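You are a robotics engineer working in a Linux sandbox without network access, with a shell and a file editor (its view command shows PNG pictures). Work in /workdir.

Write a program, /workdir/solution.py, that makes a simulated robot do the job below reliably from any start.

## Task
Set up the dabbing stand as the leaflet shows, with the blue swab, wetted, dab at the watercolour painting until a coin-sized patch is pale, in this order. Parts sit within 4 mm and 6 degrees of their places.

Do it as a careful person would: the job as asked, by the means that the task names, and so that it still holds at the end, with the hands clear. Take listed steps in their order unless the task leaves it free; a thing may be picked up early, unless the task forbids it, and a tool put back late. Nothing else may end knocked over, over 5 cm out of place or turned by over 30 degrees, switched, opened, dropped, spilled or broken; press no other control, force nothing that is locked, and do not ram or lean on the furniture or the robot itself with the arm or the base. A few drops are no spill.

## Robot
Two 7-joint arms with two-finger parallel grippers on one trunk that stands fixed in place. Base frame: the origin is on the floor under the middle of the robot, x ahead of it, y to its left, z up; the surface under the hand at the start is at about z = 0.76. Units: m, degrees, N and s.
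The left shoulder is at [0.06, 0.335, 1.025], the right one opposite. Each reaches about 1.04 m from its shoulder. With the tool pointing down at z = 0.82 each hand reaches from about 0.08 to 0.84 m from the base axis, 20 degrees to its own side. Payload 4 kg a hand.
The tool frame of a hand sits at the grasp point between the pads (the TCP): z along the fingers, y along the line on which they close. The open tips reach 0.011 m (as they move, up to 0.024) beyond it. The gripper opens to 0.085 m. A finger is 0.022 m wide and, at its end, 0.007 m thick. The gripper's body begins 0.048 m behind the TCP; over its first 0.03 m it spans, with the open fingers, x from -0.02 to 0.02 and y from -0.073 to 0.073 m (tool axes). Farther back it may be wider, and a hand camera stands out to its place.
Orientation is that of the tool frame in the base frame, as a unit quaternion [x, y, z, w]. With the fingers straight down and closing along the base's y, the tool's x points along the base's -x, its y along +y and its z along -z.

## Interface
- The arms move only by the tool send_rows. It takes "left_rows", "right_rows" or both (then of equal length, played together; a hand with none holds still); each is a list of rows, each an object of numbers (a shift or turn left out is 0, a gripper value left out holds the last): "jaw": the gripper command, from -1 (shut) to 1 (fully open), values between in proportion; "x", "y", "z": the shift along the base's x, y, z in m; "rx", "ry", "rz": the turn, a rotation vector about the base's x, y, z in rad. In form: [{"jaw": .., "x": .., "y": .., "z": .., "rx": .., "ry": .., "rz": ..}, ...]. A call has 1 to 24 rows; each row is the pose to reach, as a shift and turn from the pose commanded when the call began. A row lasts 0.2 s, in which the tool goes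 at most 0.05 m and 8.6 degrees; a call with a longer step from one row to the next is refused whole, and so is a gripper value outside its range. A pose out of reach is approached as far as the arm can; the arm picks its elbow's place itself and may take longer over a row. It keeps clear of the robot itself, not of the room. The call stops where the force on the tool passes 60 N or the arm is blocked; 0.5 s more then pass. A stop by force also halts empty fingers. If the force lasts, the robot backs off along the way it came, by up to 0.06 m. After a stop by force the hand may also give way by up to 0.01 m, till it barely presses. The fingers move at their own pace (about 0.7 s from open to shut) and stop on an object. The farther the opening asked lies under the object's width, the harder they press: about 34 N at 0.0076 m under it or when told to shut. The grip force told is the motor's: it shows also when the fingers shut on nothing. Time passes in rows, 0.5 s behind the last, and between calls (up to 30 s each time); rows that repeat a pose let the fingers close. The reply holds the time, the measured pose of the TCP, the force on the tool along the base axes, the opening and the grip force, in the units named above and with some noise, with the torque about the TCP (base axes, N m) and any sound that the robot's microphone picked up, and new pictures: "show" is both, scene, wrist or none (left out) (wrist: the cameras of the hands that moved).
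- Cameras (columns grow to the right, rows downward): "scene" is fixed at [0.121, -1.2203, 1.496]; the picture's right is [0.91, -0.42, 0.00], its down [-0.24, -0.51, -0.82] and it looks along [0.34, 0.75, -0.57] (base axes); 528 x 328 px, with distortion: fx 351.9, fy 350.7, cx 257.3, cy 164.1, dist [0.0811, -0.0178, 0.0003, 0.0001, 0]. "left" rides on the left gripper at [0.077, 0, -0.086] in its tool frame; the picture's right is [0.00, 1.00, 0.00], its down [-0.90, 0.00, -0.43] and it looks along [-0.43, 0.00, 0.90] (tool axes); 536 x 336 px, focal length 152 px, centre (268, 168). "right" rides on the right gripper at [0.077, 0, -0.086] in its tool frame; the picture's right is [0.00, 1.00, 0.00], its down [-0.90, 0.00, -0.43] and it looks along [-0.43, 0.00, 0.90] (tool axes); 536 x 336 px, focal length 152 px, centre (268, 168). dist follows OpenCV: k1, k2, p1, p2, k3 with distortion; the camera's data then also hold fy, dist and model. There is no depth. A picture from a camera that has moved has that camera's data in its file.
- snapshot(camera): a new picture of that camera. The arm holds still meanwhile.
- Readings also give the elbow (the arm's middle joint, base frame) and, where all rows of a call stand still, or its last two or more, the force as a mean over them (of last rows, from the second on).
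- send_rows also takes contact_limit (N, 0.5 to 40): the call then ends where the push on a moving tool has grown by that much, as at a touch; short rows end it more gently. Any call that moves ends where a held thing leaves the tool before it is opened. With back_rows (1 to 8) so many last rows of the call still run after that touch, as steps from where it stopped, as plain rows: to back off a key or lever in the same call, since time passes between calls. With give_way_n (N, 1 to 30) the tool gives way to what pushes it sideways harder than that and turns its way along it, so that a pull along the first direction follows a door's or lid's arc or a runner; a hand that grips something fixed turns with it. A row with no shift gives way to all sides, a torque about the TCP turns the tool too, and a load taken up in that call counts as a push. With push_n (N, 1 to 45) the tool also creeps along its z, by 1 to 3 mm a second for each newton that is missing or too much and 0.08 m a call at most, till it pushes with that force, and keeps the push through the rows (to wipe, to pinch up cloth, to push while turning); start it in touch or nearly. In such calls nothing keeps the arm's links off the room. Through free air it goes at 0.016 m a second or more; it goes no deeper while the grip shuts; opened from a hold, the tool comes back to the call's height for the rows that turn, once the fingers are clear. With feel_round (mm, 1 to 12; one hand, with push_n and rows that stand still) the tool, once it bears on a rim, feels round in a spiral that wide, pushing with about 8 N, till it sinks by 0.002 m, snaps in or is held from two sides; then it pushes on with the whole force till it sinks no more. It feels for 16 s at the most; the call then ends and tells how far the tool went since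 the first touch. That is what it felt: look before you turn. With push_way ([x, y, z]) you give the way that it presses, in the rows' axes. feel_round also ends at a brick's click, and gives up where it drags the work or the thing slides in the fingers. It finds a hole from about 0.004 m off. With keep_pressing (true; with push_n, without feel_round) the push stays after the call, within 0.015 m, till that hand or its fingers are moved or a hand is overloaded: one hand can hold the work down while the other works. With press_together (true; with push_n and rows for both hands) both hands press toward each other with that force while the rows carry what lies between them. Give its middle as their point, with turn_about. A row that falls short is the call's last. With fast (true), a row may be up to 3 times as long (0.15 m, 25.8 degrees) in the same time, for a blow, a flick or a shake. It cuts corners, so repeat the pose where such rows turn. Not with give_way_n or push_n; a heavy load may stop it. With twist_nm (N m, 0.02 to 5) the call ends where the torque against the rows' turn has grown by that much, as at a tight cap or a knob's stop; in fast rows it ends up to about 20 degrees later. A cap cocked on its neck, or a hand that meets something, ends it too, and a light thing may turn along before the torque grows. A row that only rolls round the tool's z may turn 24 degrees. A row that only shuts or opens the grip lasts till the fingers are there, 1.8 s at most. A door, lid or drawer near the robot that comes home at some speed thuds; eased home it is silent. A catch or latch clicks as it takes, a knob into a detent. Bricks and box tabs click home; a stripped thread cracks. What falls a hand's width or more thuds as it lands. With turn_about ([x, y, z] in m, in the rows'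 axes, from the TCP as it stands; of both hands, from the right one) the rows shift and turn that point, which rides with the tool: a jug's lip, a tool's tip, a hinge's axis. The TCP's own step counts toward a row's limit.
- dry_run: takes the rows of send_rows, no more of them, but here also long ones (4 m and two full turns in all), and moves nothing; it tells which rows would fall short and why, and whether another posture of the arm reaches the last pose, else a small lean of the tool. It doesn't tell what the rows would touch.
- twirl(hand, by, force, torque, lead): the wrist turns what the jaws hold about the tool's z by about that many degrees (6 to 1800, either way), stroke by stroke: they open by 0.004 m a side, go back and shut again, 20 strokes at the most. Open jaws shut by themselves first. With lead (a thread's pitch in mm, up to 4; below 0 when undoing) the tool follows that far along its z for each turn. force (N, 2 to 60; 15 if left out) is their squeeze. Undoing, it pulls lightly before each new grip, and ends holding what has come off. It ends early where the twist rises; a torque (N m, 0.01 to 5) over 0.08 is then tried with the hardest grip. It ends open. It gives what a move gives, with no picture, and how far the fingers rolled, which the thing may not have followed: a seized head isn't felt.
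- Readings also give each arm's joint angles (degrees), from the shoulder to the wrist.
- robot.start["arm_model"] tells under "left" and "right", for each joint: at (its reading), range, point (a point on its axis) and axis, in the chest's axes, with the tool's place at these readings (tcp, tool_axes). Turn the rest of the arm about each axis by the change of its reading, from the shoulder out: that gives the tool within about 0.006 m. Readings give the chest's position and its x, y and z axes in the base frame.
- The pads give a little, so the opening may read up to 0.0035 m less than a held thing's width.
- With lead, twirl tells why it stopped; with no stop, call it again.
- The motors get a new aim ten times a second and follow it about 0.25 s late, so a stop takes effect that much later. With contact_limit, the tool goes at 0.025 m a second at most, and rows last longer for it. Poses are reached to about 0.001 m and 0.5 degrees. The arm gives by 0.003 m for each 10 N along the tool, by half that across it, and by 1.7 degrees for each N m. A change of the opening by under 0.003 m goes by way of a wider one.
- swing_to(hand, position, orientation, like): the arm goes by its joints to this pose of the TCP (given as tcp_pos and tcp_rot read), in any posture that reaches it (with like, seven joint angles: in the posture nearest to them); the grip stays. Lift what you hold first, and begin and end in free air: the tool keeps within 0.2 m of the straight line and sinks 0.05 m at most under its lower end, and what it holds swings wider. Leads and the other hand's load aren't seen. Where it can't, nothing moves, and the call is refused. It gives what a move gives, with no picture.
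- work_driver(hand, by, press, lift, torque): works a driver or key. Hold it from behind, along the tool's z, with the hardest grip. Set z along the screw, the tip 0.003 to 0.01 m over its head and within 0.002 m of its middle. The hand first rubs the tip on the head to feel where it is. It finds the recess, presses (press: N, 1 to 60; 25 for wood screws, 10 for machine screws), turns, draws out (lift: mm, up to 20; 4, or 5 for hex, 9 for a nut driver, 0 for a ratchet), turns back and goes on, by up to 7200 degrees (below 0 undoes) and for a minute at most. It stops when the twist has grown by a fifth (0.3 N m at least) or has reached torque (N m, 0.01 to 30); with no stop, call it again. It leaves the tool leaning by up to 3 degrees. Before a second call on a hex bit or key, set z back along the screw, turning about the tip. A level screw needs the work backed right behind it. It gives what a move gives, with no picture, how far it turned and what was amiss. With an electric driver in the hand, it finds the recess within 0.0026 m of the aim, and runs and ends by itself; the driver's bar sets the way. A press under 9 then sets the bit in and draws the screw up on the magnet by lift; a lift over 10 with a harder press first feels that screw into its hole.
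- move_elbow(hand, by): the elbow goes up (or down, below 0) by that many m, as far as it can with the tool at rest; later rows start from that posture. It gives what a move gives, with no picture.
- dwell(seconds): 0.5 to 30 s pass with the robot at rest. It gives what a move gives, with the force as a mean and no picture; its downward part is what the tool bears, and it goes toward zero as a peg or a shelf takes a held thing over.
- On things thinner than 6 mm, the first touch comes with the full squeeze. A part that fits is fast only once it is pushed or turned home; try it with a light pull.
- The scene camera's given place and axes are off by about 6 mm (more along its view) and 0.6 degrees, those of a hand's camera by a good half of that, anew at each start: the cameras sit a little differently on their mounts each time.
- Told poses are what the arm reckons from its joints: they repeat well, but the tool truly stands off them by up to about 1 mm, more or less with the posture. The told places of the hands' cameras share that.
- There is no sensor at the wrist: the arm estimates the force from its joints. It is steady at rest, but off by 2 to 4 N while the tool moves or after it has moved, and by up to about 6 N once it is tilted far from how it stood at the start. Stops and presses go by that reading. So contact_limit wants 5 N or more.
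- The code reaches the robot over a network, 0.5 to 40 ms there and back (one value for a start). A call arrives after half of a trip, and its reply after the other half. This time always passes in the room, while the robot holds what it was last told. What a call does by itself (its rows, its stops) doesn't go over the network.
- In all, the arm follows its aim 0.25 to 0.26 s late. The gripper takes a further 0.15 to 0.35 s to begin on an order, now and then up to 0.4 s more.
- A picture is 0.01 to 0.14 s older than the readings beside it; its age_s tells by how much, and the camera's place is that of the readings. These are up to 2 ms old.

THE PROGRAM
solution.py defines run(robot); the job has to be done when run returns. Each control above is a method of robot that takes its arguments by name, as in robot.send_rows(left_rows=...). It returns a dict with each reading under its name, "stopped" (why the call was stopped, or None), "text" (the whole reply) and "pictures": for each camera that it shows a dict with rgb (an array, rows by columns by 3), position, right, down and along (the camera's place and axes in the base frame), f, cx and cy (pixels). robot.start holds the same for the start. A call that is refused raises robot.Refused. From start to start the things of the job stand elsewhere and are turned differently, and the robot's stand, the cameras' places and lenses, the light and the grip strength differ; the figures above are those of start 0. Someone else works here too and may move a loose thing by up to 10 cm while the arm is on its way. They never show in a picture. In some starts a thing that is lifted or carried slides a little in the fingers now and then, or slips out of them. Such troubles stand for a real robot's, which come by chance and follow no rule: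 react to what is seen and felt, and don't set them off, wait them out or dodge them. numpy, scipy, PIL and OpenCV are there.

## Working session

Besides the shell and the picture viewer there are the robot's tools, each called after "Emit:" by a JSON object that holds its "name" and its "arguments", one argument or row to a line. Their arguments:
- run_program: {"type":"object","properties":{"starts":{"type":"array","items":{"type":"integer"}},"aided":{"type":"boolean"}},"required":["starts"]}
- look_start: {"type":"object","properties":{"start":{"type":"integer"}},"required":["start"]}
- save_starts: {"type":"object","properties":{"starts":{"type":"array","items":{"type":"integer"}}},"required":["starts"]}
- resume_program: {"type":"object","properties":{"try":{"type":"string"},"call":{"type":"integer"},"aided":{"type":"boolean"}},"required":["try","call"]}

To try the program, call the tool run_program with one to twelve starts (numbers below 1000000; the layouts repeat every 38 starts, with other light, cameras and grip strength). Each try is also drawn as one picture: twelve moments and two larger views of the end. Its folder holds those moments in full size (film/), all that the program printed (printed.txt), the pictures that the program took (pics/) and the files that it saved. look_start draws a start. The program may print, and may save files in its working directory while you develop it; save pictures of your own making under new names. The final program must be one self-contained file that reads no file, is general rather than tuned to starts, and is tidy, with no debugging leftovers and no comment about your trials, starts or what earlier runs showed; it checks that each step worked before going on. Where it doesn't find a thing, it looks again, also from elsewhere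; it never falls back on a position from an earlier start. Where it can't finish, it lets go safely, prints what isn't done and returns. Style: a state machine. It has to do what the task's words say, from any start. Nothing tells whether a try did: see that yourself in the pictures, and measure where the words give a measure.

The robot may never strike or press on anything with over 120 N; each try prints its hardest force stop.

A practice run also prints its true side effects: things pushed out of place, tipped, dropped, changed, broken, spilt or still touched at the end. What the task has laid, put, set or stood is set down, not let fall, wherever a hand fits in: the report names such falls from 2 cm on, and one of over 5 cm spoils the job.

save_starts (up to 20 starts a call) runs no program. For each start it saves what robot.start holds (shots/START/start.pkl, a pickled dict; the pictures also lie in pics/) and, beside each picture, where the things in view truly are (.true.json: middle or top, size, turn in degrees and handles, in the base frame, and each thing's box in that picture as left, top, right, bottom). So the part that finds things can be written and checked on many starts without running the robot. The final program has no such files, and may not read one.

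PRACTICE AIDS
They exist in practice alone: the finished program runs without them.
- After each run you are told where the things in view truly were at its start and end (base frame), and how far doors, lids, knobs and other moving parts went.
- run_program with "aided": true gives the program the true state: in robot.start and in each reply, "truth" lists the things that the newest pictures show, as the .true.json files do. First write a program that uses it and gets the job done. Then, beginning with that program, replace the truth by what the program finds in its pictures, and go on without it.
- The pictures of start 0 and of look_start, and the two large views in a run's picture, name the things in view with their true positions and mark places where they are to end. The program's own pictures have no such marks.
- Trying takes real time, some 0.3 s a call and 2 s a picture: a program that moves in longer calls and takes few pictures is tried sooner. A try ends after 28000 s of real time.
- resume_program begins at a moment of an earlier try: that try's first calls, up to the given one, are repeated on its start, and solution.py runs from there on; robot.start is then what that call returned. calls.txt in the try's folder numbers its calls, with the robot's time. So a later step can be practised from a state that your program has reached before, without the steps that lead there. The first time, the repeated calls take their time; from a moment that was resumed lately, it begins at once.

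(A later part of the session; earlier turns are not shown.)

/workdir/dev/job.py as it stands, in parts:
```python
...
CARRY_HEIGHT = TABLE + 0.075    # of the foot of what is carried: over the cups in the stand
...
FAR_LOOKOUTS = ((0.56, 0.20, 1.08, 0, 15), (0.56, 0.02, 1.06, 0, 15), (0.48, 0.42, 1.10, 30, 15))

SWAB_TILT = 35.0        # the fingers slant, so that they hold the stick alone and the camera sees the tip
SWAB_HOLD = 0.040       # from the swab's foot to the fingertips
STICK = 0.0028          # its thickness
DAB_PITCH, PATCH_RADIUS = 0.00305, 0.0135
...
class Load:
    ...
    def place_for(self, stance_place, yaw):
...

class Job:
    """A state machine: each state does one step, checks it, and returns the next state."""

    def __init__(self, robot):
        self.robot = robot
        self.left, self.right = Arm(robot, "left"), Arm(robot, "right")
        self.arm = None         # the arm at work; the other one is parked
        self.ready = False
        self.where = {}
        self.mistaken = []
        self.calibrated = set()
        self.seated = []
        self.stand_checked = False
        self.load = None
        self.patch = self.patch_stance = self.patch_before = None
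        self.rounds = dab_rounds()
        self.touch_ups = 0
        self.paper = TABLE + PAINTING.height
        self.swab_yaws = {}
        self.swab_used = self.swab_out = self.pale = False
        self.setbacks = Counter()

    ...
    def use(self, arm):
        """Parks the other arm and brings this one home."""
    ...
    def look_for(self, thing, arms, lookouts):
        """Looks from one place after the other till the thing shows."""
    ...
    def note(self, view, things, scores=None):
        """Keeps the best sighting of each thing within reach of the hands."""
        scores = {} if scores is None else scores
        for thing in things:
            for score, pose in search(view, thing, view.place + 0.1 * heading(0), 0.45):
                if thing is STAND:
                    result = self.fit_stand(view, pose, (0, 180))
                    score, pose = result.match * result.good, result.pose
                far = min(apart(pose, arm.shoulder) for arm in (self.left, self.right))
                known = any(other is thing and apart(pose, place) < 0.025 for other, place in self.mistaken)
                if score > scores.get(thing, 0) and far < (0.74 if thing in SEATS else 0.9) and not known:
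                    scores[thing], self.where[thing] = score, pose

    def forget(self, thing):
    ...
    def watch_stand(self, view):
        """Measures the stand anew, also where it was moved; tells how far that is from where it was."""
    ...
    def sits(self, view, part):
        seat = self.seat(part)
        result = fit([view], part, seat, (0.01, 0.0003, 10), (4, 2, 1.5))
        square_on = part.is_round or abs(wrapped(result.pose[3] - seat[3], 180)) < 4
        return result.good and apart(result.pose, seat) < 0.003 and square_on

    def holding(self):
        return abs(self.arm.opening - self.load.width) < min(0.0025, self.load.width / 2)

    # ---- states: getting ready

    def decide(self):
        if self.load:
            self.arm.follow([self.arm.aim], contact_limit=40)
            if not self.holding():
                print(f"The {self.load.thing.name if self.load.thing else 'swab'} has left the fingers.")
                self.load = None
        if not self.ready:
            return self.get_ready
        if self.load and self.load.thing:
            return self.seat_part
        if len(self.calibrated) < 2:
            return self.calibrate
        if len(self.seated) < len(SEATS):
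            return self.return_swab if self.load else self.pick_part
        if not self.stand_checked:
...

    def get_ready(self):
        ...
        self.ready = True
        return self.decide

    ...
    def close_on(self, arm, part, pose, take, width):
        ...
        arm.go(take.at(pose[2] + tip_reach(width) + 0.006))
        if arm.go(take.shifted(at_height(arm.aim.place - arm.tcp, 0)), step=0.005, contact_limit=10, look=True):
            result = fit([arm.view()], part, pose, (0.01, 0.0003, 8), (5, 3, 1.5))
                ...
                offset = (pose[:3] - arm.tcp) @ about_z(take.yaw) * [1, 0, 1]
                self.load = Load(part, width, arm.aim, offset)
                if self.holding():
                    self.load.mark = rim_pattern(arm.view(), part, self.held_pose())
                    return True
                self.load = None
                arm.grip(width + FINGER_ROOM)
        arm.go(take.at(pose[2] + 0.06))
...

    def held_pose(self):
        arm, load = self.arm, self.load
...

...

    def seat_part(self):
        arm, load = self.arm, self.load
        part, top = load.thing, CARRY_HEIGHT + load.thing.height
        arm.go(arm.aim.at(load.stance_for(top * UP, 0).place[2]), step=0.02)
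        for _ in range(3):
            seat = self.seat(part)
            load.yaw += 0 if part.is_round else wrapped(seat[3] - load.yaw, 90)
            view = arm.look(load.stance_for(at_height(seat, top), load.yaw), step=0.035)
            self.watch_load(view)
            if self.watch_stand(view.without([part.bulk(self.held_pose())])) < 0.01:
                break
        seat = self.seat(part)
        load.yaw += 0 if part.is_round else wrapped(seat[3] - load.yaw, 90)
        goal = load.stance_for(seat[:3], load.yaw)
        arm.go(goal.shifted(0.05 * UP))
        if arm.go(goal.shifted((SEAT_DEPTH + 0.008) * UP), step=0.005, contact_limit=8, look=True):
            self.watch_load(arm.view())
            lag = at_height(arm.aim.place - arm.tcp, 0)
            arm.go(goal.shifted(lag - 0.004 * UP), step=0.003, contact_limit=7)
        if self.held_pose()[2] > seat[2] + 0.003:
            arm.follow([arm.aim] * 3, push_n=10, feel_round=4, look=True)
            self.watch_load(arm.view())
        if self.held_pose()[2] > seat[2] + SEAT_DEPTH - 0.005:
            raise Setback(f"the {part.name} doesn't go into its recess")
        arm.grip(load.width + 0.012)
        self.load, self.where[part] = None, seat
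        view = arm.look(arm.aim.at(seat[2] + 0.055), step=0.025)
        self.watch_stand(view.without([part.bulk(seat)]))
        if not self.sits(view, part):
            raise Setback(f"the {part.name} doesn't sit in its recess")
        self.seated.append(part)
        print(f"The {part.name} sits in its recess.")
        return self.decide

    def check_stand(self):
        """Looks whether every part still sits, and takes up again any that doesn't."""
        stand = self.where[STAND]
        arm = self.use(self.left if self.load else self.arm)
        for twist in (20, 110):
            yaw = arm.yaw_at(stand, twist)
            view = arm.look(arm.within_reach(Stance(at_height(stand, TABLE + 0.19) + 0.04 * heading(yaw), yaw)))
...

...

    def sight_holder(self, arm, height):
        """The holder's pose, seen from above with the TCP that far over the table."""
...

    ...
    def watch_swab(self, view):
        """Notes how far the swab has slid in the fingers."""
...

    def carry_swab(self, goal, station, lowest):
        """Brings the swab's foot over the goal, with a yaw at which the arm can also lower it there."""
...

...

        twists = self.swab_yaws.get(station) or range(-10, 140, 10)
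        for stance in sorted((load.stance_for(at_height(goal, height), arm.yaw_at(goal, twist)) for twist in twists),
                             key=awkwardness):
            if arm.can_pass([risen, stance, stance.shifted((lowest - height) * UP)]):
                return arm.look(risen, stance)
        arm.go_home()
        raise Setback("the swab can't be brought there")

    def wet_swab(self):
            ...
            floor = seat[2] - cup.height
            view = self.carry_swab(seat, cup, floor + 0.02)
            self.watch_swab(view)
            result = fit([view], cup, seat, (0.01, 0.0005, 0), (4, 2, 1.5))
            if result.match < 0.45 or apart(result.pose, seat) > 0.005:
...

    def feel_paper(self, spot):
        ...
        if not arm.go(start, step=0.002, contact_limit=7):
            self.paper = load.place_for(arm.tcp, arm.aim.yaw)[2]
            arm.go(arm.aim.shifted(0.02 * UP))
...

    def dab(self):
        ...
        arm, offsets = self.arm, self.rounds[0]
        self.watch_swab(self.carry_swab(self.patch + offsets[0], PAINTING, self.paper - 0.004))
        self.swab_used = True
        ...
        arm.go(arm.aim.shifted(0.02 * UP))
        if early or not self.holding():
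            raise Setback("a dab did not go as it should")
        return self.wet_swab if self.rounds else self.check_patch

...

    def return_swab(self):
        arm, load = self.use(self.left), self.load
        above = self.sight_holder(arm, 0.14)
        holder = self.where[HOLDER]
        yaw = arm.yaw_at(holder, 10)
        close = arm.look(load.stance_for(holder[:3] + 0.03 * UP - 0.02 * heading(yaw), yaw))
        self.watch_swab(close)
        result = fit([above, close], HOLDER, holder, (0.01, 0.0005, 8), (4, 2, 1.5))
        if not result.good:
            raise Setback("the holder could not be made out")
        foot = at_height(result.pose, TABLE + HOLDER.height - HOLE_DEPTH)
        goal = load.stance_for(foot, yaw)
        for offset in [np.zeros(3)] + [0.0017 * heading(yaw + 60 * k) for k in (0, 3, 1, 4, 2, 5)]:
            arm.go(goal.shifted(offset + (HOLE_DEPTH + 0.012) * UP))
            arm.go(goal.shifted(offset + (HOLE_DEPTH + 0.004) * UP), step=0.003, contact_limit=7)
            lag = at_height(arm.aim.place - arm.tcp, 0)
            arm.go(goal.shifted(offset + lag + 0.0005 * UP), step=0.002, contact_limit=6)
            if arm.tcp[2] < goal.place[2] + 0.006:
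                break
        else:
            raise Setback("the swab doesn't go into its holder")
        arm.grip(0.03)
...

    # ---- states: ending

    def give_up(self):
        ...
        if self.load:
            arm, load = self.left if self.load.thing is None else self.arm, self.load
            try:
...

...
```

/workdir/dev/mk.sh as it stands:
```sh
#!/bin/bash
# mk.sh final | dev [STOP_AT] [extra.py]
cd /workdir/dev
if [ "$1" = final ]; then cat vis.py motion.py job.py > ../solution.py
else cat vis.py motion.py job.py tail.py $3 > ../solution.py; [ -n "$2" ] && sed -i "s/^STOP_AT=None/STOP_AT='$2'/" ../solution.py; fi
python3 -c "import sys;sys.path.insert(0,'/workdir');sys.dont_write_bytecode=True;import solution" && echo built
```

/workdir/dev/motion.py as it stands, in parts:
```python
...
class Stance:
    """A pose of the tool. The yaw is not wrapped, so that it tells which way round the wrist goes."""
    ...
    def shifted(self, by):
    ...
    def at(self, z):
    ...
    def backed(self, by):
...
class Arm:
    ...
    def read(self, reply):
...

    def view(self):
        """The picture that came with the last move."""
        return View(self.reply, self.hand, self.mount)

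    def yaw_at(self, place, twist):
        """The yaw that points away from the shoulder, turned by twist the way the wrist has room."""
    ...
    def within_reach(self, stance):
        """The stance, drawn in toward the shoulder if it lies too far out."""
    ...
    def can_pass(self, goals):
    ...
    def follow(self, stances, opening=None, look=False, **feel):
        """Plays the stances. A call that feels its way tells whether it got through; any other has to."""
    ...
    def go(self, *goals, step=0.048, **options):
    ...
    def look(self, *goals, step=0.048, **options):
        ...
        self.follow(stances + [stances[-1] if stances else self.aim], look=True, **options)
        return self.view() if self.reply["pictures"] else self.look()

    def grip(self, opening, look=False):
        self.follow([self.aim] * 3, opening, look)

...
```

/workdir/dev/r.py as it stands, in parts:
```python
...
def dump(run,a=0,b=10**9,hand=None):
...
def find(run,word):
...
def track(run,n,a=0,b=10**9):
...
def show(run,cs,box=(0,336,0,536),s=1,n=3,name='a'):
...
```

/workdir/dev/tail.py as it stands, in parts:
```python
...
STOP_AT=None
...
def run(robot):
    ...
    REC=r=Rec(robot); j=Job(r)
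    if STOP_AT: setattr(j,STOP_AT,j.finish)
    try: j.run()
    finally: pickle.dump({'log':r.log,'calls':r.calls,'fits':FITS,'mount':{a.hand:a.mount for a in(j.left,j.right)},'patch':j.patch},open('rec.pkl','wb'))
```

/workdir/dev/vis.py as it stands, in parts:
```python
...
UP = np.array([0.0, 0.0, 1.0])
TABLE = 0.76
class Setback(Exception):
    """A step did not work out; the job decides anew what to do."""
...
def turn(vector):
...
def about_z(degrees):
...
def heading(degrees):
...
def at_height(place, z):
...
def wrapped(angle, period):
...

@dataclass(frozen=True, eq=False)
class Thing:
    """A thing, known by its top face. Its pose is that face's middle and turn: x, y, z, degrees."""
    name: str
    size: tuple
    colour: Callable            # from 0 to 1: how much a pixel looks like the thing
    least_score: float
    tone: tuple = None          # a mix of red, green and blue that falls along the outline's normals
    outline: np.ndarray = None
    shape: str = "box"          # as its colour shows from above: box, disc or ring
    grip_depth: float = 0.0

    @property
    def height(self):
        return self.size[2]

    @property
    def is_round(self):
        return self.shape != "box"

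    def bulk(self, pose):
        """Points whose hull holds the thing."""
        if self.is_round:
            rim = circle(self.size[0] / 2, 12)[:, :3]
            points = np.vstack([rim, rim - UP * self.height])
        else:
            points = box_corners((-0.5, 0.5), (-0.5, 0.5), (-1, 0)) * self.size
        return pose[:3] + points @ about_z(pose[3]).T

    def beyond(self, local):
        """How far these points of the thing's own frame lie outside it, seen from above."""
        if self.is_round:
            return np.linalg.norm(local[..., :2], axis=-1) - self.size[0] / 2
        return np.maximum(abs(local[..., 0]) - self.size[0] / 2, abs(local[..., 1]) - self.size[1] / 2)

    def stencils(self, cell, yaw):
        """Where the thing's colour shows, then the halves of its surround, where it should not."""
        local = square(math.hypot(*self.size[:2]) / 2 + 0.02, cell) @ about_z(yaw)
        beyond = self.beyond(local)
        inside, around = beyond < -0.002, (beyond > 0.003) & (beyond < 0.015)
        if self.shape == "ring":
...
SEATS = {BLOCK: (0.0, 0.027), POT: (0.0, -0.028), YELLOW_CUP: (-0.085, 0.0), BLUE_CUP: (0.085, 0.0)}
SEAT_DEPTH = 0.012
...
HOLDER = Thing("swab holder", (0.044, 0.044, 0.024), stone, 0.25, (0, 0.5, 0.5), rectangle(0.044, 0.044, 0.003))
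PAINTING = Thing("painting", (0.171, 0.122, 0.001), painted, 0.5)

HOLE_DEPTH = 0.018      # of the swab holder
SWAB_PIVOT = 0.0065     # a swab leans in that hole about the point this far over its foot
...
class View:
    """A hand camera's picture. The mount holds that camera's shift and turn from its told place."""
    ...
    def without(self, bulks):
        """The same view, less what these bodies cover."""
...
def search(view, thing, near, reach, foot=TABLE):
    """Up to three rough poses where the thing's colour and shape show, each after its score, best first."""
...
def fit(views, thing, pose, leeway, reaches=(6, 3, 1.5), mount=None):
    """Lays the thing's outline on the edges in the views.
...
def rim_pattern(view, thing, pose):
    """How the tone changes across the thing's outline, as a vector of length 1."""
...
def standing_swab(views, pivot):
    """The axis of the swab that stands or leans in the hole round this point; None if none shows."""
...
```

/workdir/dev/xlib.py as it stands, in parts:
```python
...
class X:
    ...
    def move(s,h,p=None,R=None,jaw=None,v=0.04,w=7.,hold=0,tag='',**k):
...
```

View /workdir/v/a.png

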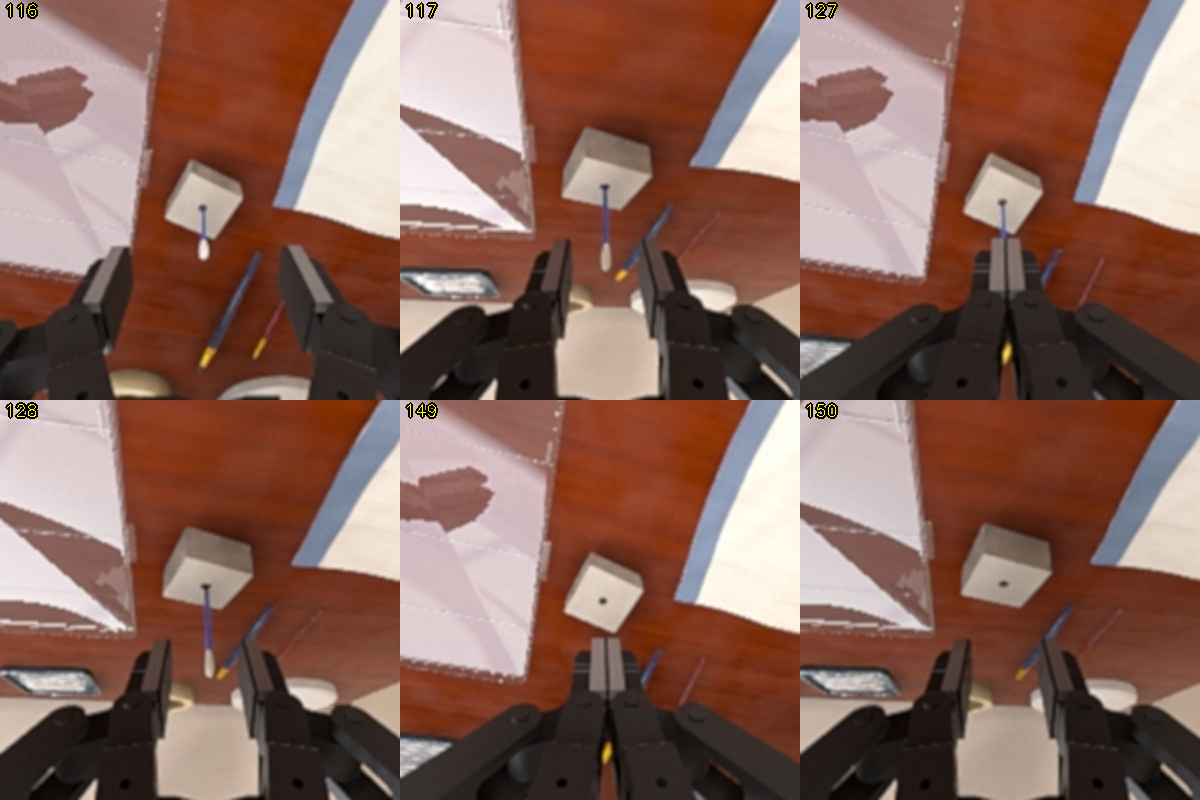

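```bash
cd /workdir/dev; python3 - <<'E'
s=open('job.py').read()
def rep(a,b,n=1):
    global s
    assert s.count(a)>=1,a
    s=s.replace(a,b) if n==0 else s.replace(a,b,n)
def between(a,b,new):
    global s
    i=s.index(a); j=s.index(b,i); s=s[:i]+new+s[j:]
rep('''SWAB_TILT = 35.0        # the fingers slant, so that they hold the stick alone and the camera sees the tip
SWAB_HOLD = 0.040       # from the swab's foot to the fingertips
''','''SWAB_TILT = 35.0        # the fingers slant across the swab, so that they hold its stick alone
SWAB_HOLD = np.array([-0.0114, 0.0, 0.0527])    # from its foot to the TCP, in the axes of the hand's heading
''')
rep('STICK = 0.0028 ','STICK = 0.0026 ')
between('@dataclass\nclass Load','class Job','''@dataclass
class Load:
    """What a hand holds."""
    arm: Arm
    thing: Thing
    width: float
    taken: Stance           # where the hand closed on it
    offset: np.ndarray      # from the TCP to a part's top or the swab's foot, in the axes of the hand's heading
    yaw: float = 0.0        # the hand's yaw for setting it in
    pattern: np.ndarray = None      # how the camera saw it at first
    slide: float = 0.0

    @property
    def is_held(self):
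        return abs(self.arm.opening - self.width) < min(0.0025, self.width / 2)

    @property
    def pose(self):
        yaw = self.arm.aim.yaw
        return np.r_[self.arm.tcp + self.reach(yaw), yaw + 90 * (self.width > self.thing.size[1])]

    def reach(self, yaw):
        return about_z(yaw) @ self.offset - self.slide * UP

    def stance_for(self, place, yaw):
        return Stance(place - self.reach(yaw), yaw, self.taken.tilt)

    def check(self):
        if not self.is_held:
            raise Setback(f"the {self.thing.name} is no longer held")

    def watch(self, view):
        """Notes how far a part has slid down in the fingers since they closed on it."""
        self.check()
        slides, pose = np.arange(-0.002, 0.02, 0.0005), self.pose
        likeness = [self.pattern @ rim_pattern(view, self.thing, pose + [0, 0, self.slide - each, 0])
                    for each in slides]
        if max(likeness) > 0.3:
            self.slide = slides[np.argmax(likeness)]


''')
between('    def holding(self)','    # ---- states: getting ready','')
between('        if self.load:\n            self.arm.follow([self.arm.aim]','        if len(self.calibrated) < 2','''        load = self.load
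        if load:
            load.arm.follow([load.arm.aim], contact_limit=40)
            if not load.is_held:
                print(f"The {load.thing.name} has left the fingers.")
                self.where[load.thing] = np.r_[at_height(load.pose, TABLE + load.thing.height), load.pose[3]]
                self.load = None
        if not self.ready:
            return self.get_ready
        if self.load and self.load.thing in SEATS:
            return self.seat_part
''')
rep('''                self.load = Load(part, width, arm.aim, offset)
                if self.holding():
                    self.load.mark = rim_pattern(arm.view(), part, self.held_pose())
                    return True
                self.load = None
''','''                load = Load(arm, part, width, arm.aim, offset)
                if load.is_held:
                    self.load, load.pattern = load, rim_pattern(arm.view(), part, load.pose)
                    return True
''')
between('    def held_pose','    def check_stand','''    def seat_part(self):
        arm, load = self.arm, self.load
        part, top = load.thing, CARRY_HEIGHT + load.thing.height
        arm.go(arm.aim.at(load.stance_for(top * UP, 0).place[2]), step=0.02)
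        for _ in range(3):
            seat = self.seat(part)
            load.yaw += 0 if part.is_round else wrapped(seat[3] - load.yaw, 90)
            view = arm.look(load.stance_for(at_height(seat, top), load.yaw), step=0.035)
            load.watch(view)
            if self.watch_stand(view.without([part.bulk(load.pose)])) < 0.01:
                break
        seat = self.seat(part)
        load.yaw += 0 if part.is_round else wrapped(seat[3] - load.yaw, 90)
        self.lower_into(seat)
        arm.grip(load.width + 0.012)
        self.load, self.where[part] = None, seat
        view = arm.look(arm.aim.at(seat[2] + 0.055), step=0.025)
        self.watch_stand(view.without([part.bulk(seat)]))
        if not self.sits(view, part):
            raise Setback(f"the {part.name} doesn't sit in its recess")
        self.seated.append(part)
        print(f"The {part.name} sits in its recess.")
        return self.decide

    def lower_into(self, seat):
        """Lowers the part till it bears; if it bears on the rim, feels round for the recess."""
        arm, load = self.arm, self.load
        goal = load.stance_for(seat[:3], load.yaw)
        arm.go(goal.shifted(0.05 * UP))
        if arm.go(goal.shifted((SEAT_DEPTH + 0.008) * UP), step=0.005, contact_limit=8, look=True):
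            load.watch(arm.view())
            arm.go(goal.shifted(arm.lag - 0.004 * UP), step=0.003, contact_limit=7)
        load.check()
        on_rim = seat[2] + SEAT_DEPTH - 0.004
        if load.pose[2] > on_rim:
            load.watch(arm.look(contact_limit=40))
        if load.pose[2] > on_rim:
            arm.follow([arm.aim] * 3, push_n=10, feel_round=4)
            load.check()
        if load.pose[2] > on_rim:
            raise Setback(f"the {load.thing.name} doesn't go into its recess")

''')
rep("take.shifted(at_height(arm.aim.place - arm.tcp, 0))","take.shifted(arm.lag)")
between('    def sight_holder','    def carry_swab','''    def sight_holder(self, arm):
        """Measures the holder from above and from its side, and returns that view."""
        if HOLDER not in self.where:
            self.look_for(HOLDER, (arm,), FAR_LOOKOUTS)
        rough = self.where[HOLDER]
        yaw = arm.yaw_at(rough, 80)
        stance = arm.within_reach(Stance(at_height(rough, TABLE + 0.14) - 0.04 * heading(yaw), yaw, 8))
        view = arm.look(stance, opening=None if self.load else 0.06)
        for _, pose in search(view, HOLDER, rough, 0.12):
            result = fit([view], HOLDER, pose, (0.02, 0, 15))
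            if result.good:
                self.where[HOLDER] = result.pose
                return view
        return self.forget(HOLDER)

    def near_holder(self, arm):
        """Brings the hand up to the holder; returns the floor of its hole, the hand's yaw and both views."""
        for _ in range(3):
            aside = self.sight_holder(arm)
            holder = self.where[HOLDER]
            yaw = arm.yaw_at(holder, 10)
            near = Stance(holder[:3] + about_z(yaw) @ SWAB_HOLD + 0.03 * UP - 0.03 * heading(yaw), yaw, SWAB_TILT)
            behind = arm.look(near.at(arm.aim.place[2]), near, opening=None if self.load else 0.04)
            result = fit([aside, behind], HOLDER, holder, (0.01, 0, 8), (4, 2, 1.5))
            if result.good:
                self.where[HOLDER] = result.pose
                return result.pose[:3] - HOLE_DEPTH * UP, yaw, [aside, behind]
            arm.go(near.at(TABLE + 0.14))
        raise Setback("the holder could not be made out")

    def take_swab(self):
        arm = self.use(self.left)
        floor, yaw, views = self.near_holder(arm)
        axis = standing_swab(views, floor + SWAB_PIVOT * UP)
        if axis is None:
            self.forget(HOLDER)
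        lean = math.atan2(axis @ heading(yaw), axis[2])
        hold = about_z(yaw) @ turn([0, lean, 0]) @ (SWAB_HOLD - SWAB_PIVOT * UP)
        take = Stance(floor + SWAB_PIVOT * UP + hold, yaw, SWAB_TILT - math.degrees(lean))
        arm.go(take.backed(0.03))
        if arm.go(take.shifted(arm.lag), step=0.005, contact_limit=8):
            arm.grip(0.0)
        load = Load(arm, SWAB, STICK, Stance(floor + about_z(yaw) @ SWAB_HOLD, yaw, SWAB_TILT), -SWAB_HOLD)
        if not load.is_held:
            arm.grip(0.04)
            arm.go(take.backed(0.06))
            raise Setback("the fingers didn't close on the swab's stick")
        self.load, self.swab_out = load, True
        arm.go(arm.aim.shifted(0.03 * UP), step=0.008)
        return self.decide

''')
rep("def carry_swab(self, goal, station, lowest):","def carry_swab(self, goal, lowest):")
rep('''        twists = self.swab_yaws.get(station) or range(-10, 140, 10)
        for stance in sorted((load.stance_for(at_height(goal, height), arm.yaw_at(goal, twist)) for twist in twists),
                             key=awkwardness):
            if arm.can_pass([risen, stance, stance.shifted((lowest - height) * UP)]):
                return arm.look(risen, stance)
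''','''        stances = [load.stance_for(at_height(goal, height), arm.yaw_at(goal, twist)) for twist in range(-10, 140, 10)]
        for stance in sorted(stances, key=awkwardness):
            if arm.can_pass([risen, stance, stance.shifted((lowest - height) * UP)]):
                return arm.go(risen, stance, look=look)
''')
rep("def carry_swab(self, goal, lowest):","def carry_swab(self, goal, lowest, look=False):")
rep("        self.swab_yaws = {}\n","")
rep('''            view = self.carry_swab(seat, cup, floor + 0.02)
            self.watch_swab(view)
            result = fit([view], cup,''','''            self.carry_swab(seat, floor + 0.02, look=True)
            result = fit([arm.view()], cup,''')
rep("load.place_for(arm.tcp, arm.aim.yaw)[2]","load.pose[2]",0)
rep("self.watch_swab(self.carry_swab(self.patch + offsets[0], PAINTING, self.paper - 0.004))","self.carry_swab(self.patch + offsets[0], self.paper - 0.004)")
rep("if early or not self.holding():","if early or not self.load.is_held:")
rep("return self.wet_swab if self.rounds else self.check_patch","return self.decide")
between('    def return_swab','    # ---- states: ending','''    def return_swab(self):
        arm, load = self.use(self.left), self.load
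        floor, yaw, views = self.near_holder(arm)
        goal = load.stance_for(floor, yaw)
        for offset in [np.zeros(3)] + [0.002 * heading(yaw + 60 * k) for k in (0, 3, 1, 4, 2, 5)]:
            arm.go(goal.shifted(offset + (HOLE_DEPTH + 0.012) * UP))
            arm.go(goal.shifted(offset + (HOLE_DEPTH + 0.004) * UP), step=0.003, contact_limit=7)
            arm.go(goal.shifted(offset + arm.lag + 0.0005 * UP), step=0.002, contact_limit=6)
            load.check()
            if arm.tcp[2] < goal.place[2] + 0.006:
                break
        else:
            raise Setback("the swab doesn't go into its holder")
        arm.grip(0.04)
        self.load = None
        view = arm.look(arm.aim.backed(0.06), step=0.02)
        self.swab_out = standing_swab([view], floor + SWAB_PIVOT * UP) is None
        self.stand_checked = False
        return self.decide

''')
rep("arm, load = self.left if self.load.thing is None else self.arm, self.load","arm, load = self.load.arm, self.load")
rep("far < (0.74 if thing in SEATS else 0.9) and not known:","pose[0] > 0.235 and far < (0.74 if thing in SEATS else 0.9) and not known:")
open('job.py','w').write(s)
s=open('vis.py').read()
rep('PAINTING = Thing(','SWAB = Thing("swab", (0.005, 0.005, 0.074), blue, 0.3)\nPAINTING = Thing(')
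open('vis.py','w').write(s)
s=open('motion.py').read()
rep('''    def view(self):''','''    @property
    def lag(self):
        """By how much the tool stays behind its aim."""
        return self.aim.place - self.tcp

    def view(self):''')
rep("self.follow([self.aim] * 3, opening, look)","self.follow([self.aim] * 3, opening, look, contact_limit=40)")
rep("return self.view() if self.reply[\"pictures\"] else self.look()","return self.view()")
rep("""        return View(self.reply, self.hand, self.mount)""","""        if self.hand not in self.reply["pictures"]:
            self.read(self.robot.snapshot(camera=self.hand))
        return View(self.reply, self.hand, self.mount)""")
rep('''"""The picture that came with the last move."""''','''"""The picture that came with the last move, else a new one."""''')
open('motion.py','w').write(s)
s=open('tail.py').read()
rep("    if STOP_AT: setattr(j,STOP_AT,j.finish)\n","""    if STOP_AT=='short':
        j.rounds=j.rounds[:2]; j.rounds[0]=j.rounds[0][:4]; j.rounds[1]=j.rounds[1][:4]; j.pale=True
    elif STOP_AT: setattr(j,STOP_AT,j.finish)
""")
open('tail.py','w').write(s)
E
python3 -c "
import numpy as np
from math import *
z=np.array([sin(radians(35)),0,-cos(radians(35))]); x=np.array([-cos(radians(35)),0,-sin(radians(35))])
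print(np.array([0,0,.04])+.002*x-.023*z, np.array([0,0,.04])+.002*x-.017*z)"; grep -n snapshot xlib*.py | head -3; ./mk.sh dev short; python3 -m pyflakes ../solution.py 2>/dev/null | head; grep -n "holding\|place_for\|watch_swab\|swab_stands\|\.mark" job.py
```

```text
[-0.01483056  0.          0.05769334] [-0.0113891   0.          0.05277843]
xlib.py:47:        return s.note(s.r.snapshot(camera=c),tag)
built
```

```bash
cd /workdir/dev; grep -n "snap" e*.py a*.py xlib2.py | head -3 | cut -c1-160; python3 - <<'E'
import glob,pickle
for f in sorted(glob.glob('/workdir/runs/00[1-9]*/log.pkl')):
    c=open(f.replace('log.pkl','calls.txt')).read()
    if 'snapshot' in c:
        L=pickle.load(open(f,'rb')); print(f,[(t,'left_tcp_pos' in o,list(o['pictures'])) for t,o in L if 'left_tcp_pos' not in o or 'scene' in o['pictures']][:4]); break
E
```

```text
e1.py:23:        o=x.snap('scene'); print(o['text'],o.keys())
e2.py:31:        x.snap('left','press'); print(x.T['blue swab'])
e3.py:26:        wet(); goto(0.76,-0.135); dabs(6,0.002); x.snap('left','tip'); up(); look('l1')
/workdir/runs/003_start0/log.pkl [('start', True, ['scene', 'right', 'left']), ('swab3', True, ['scene', 'left']), ('', False, ['scene'])]
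```

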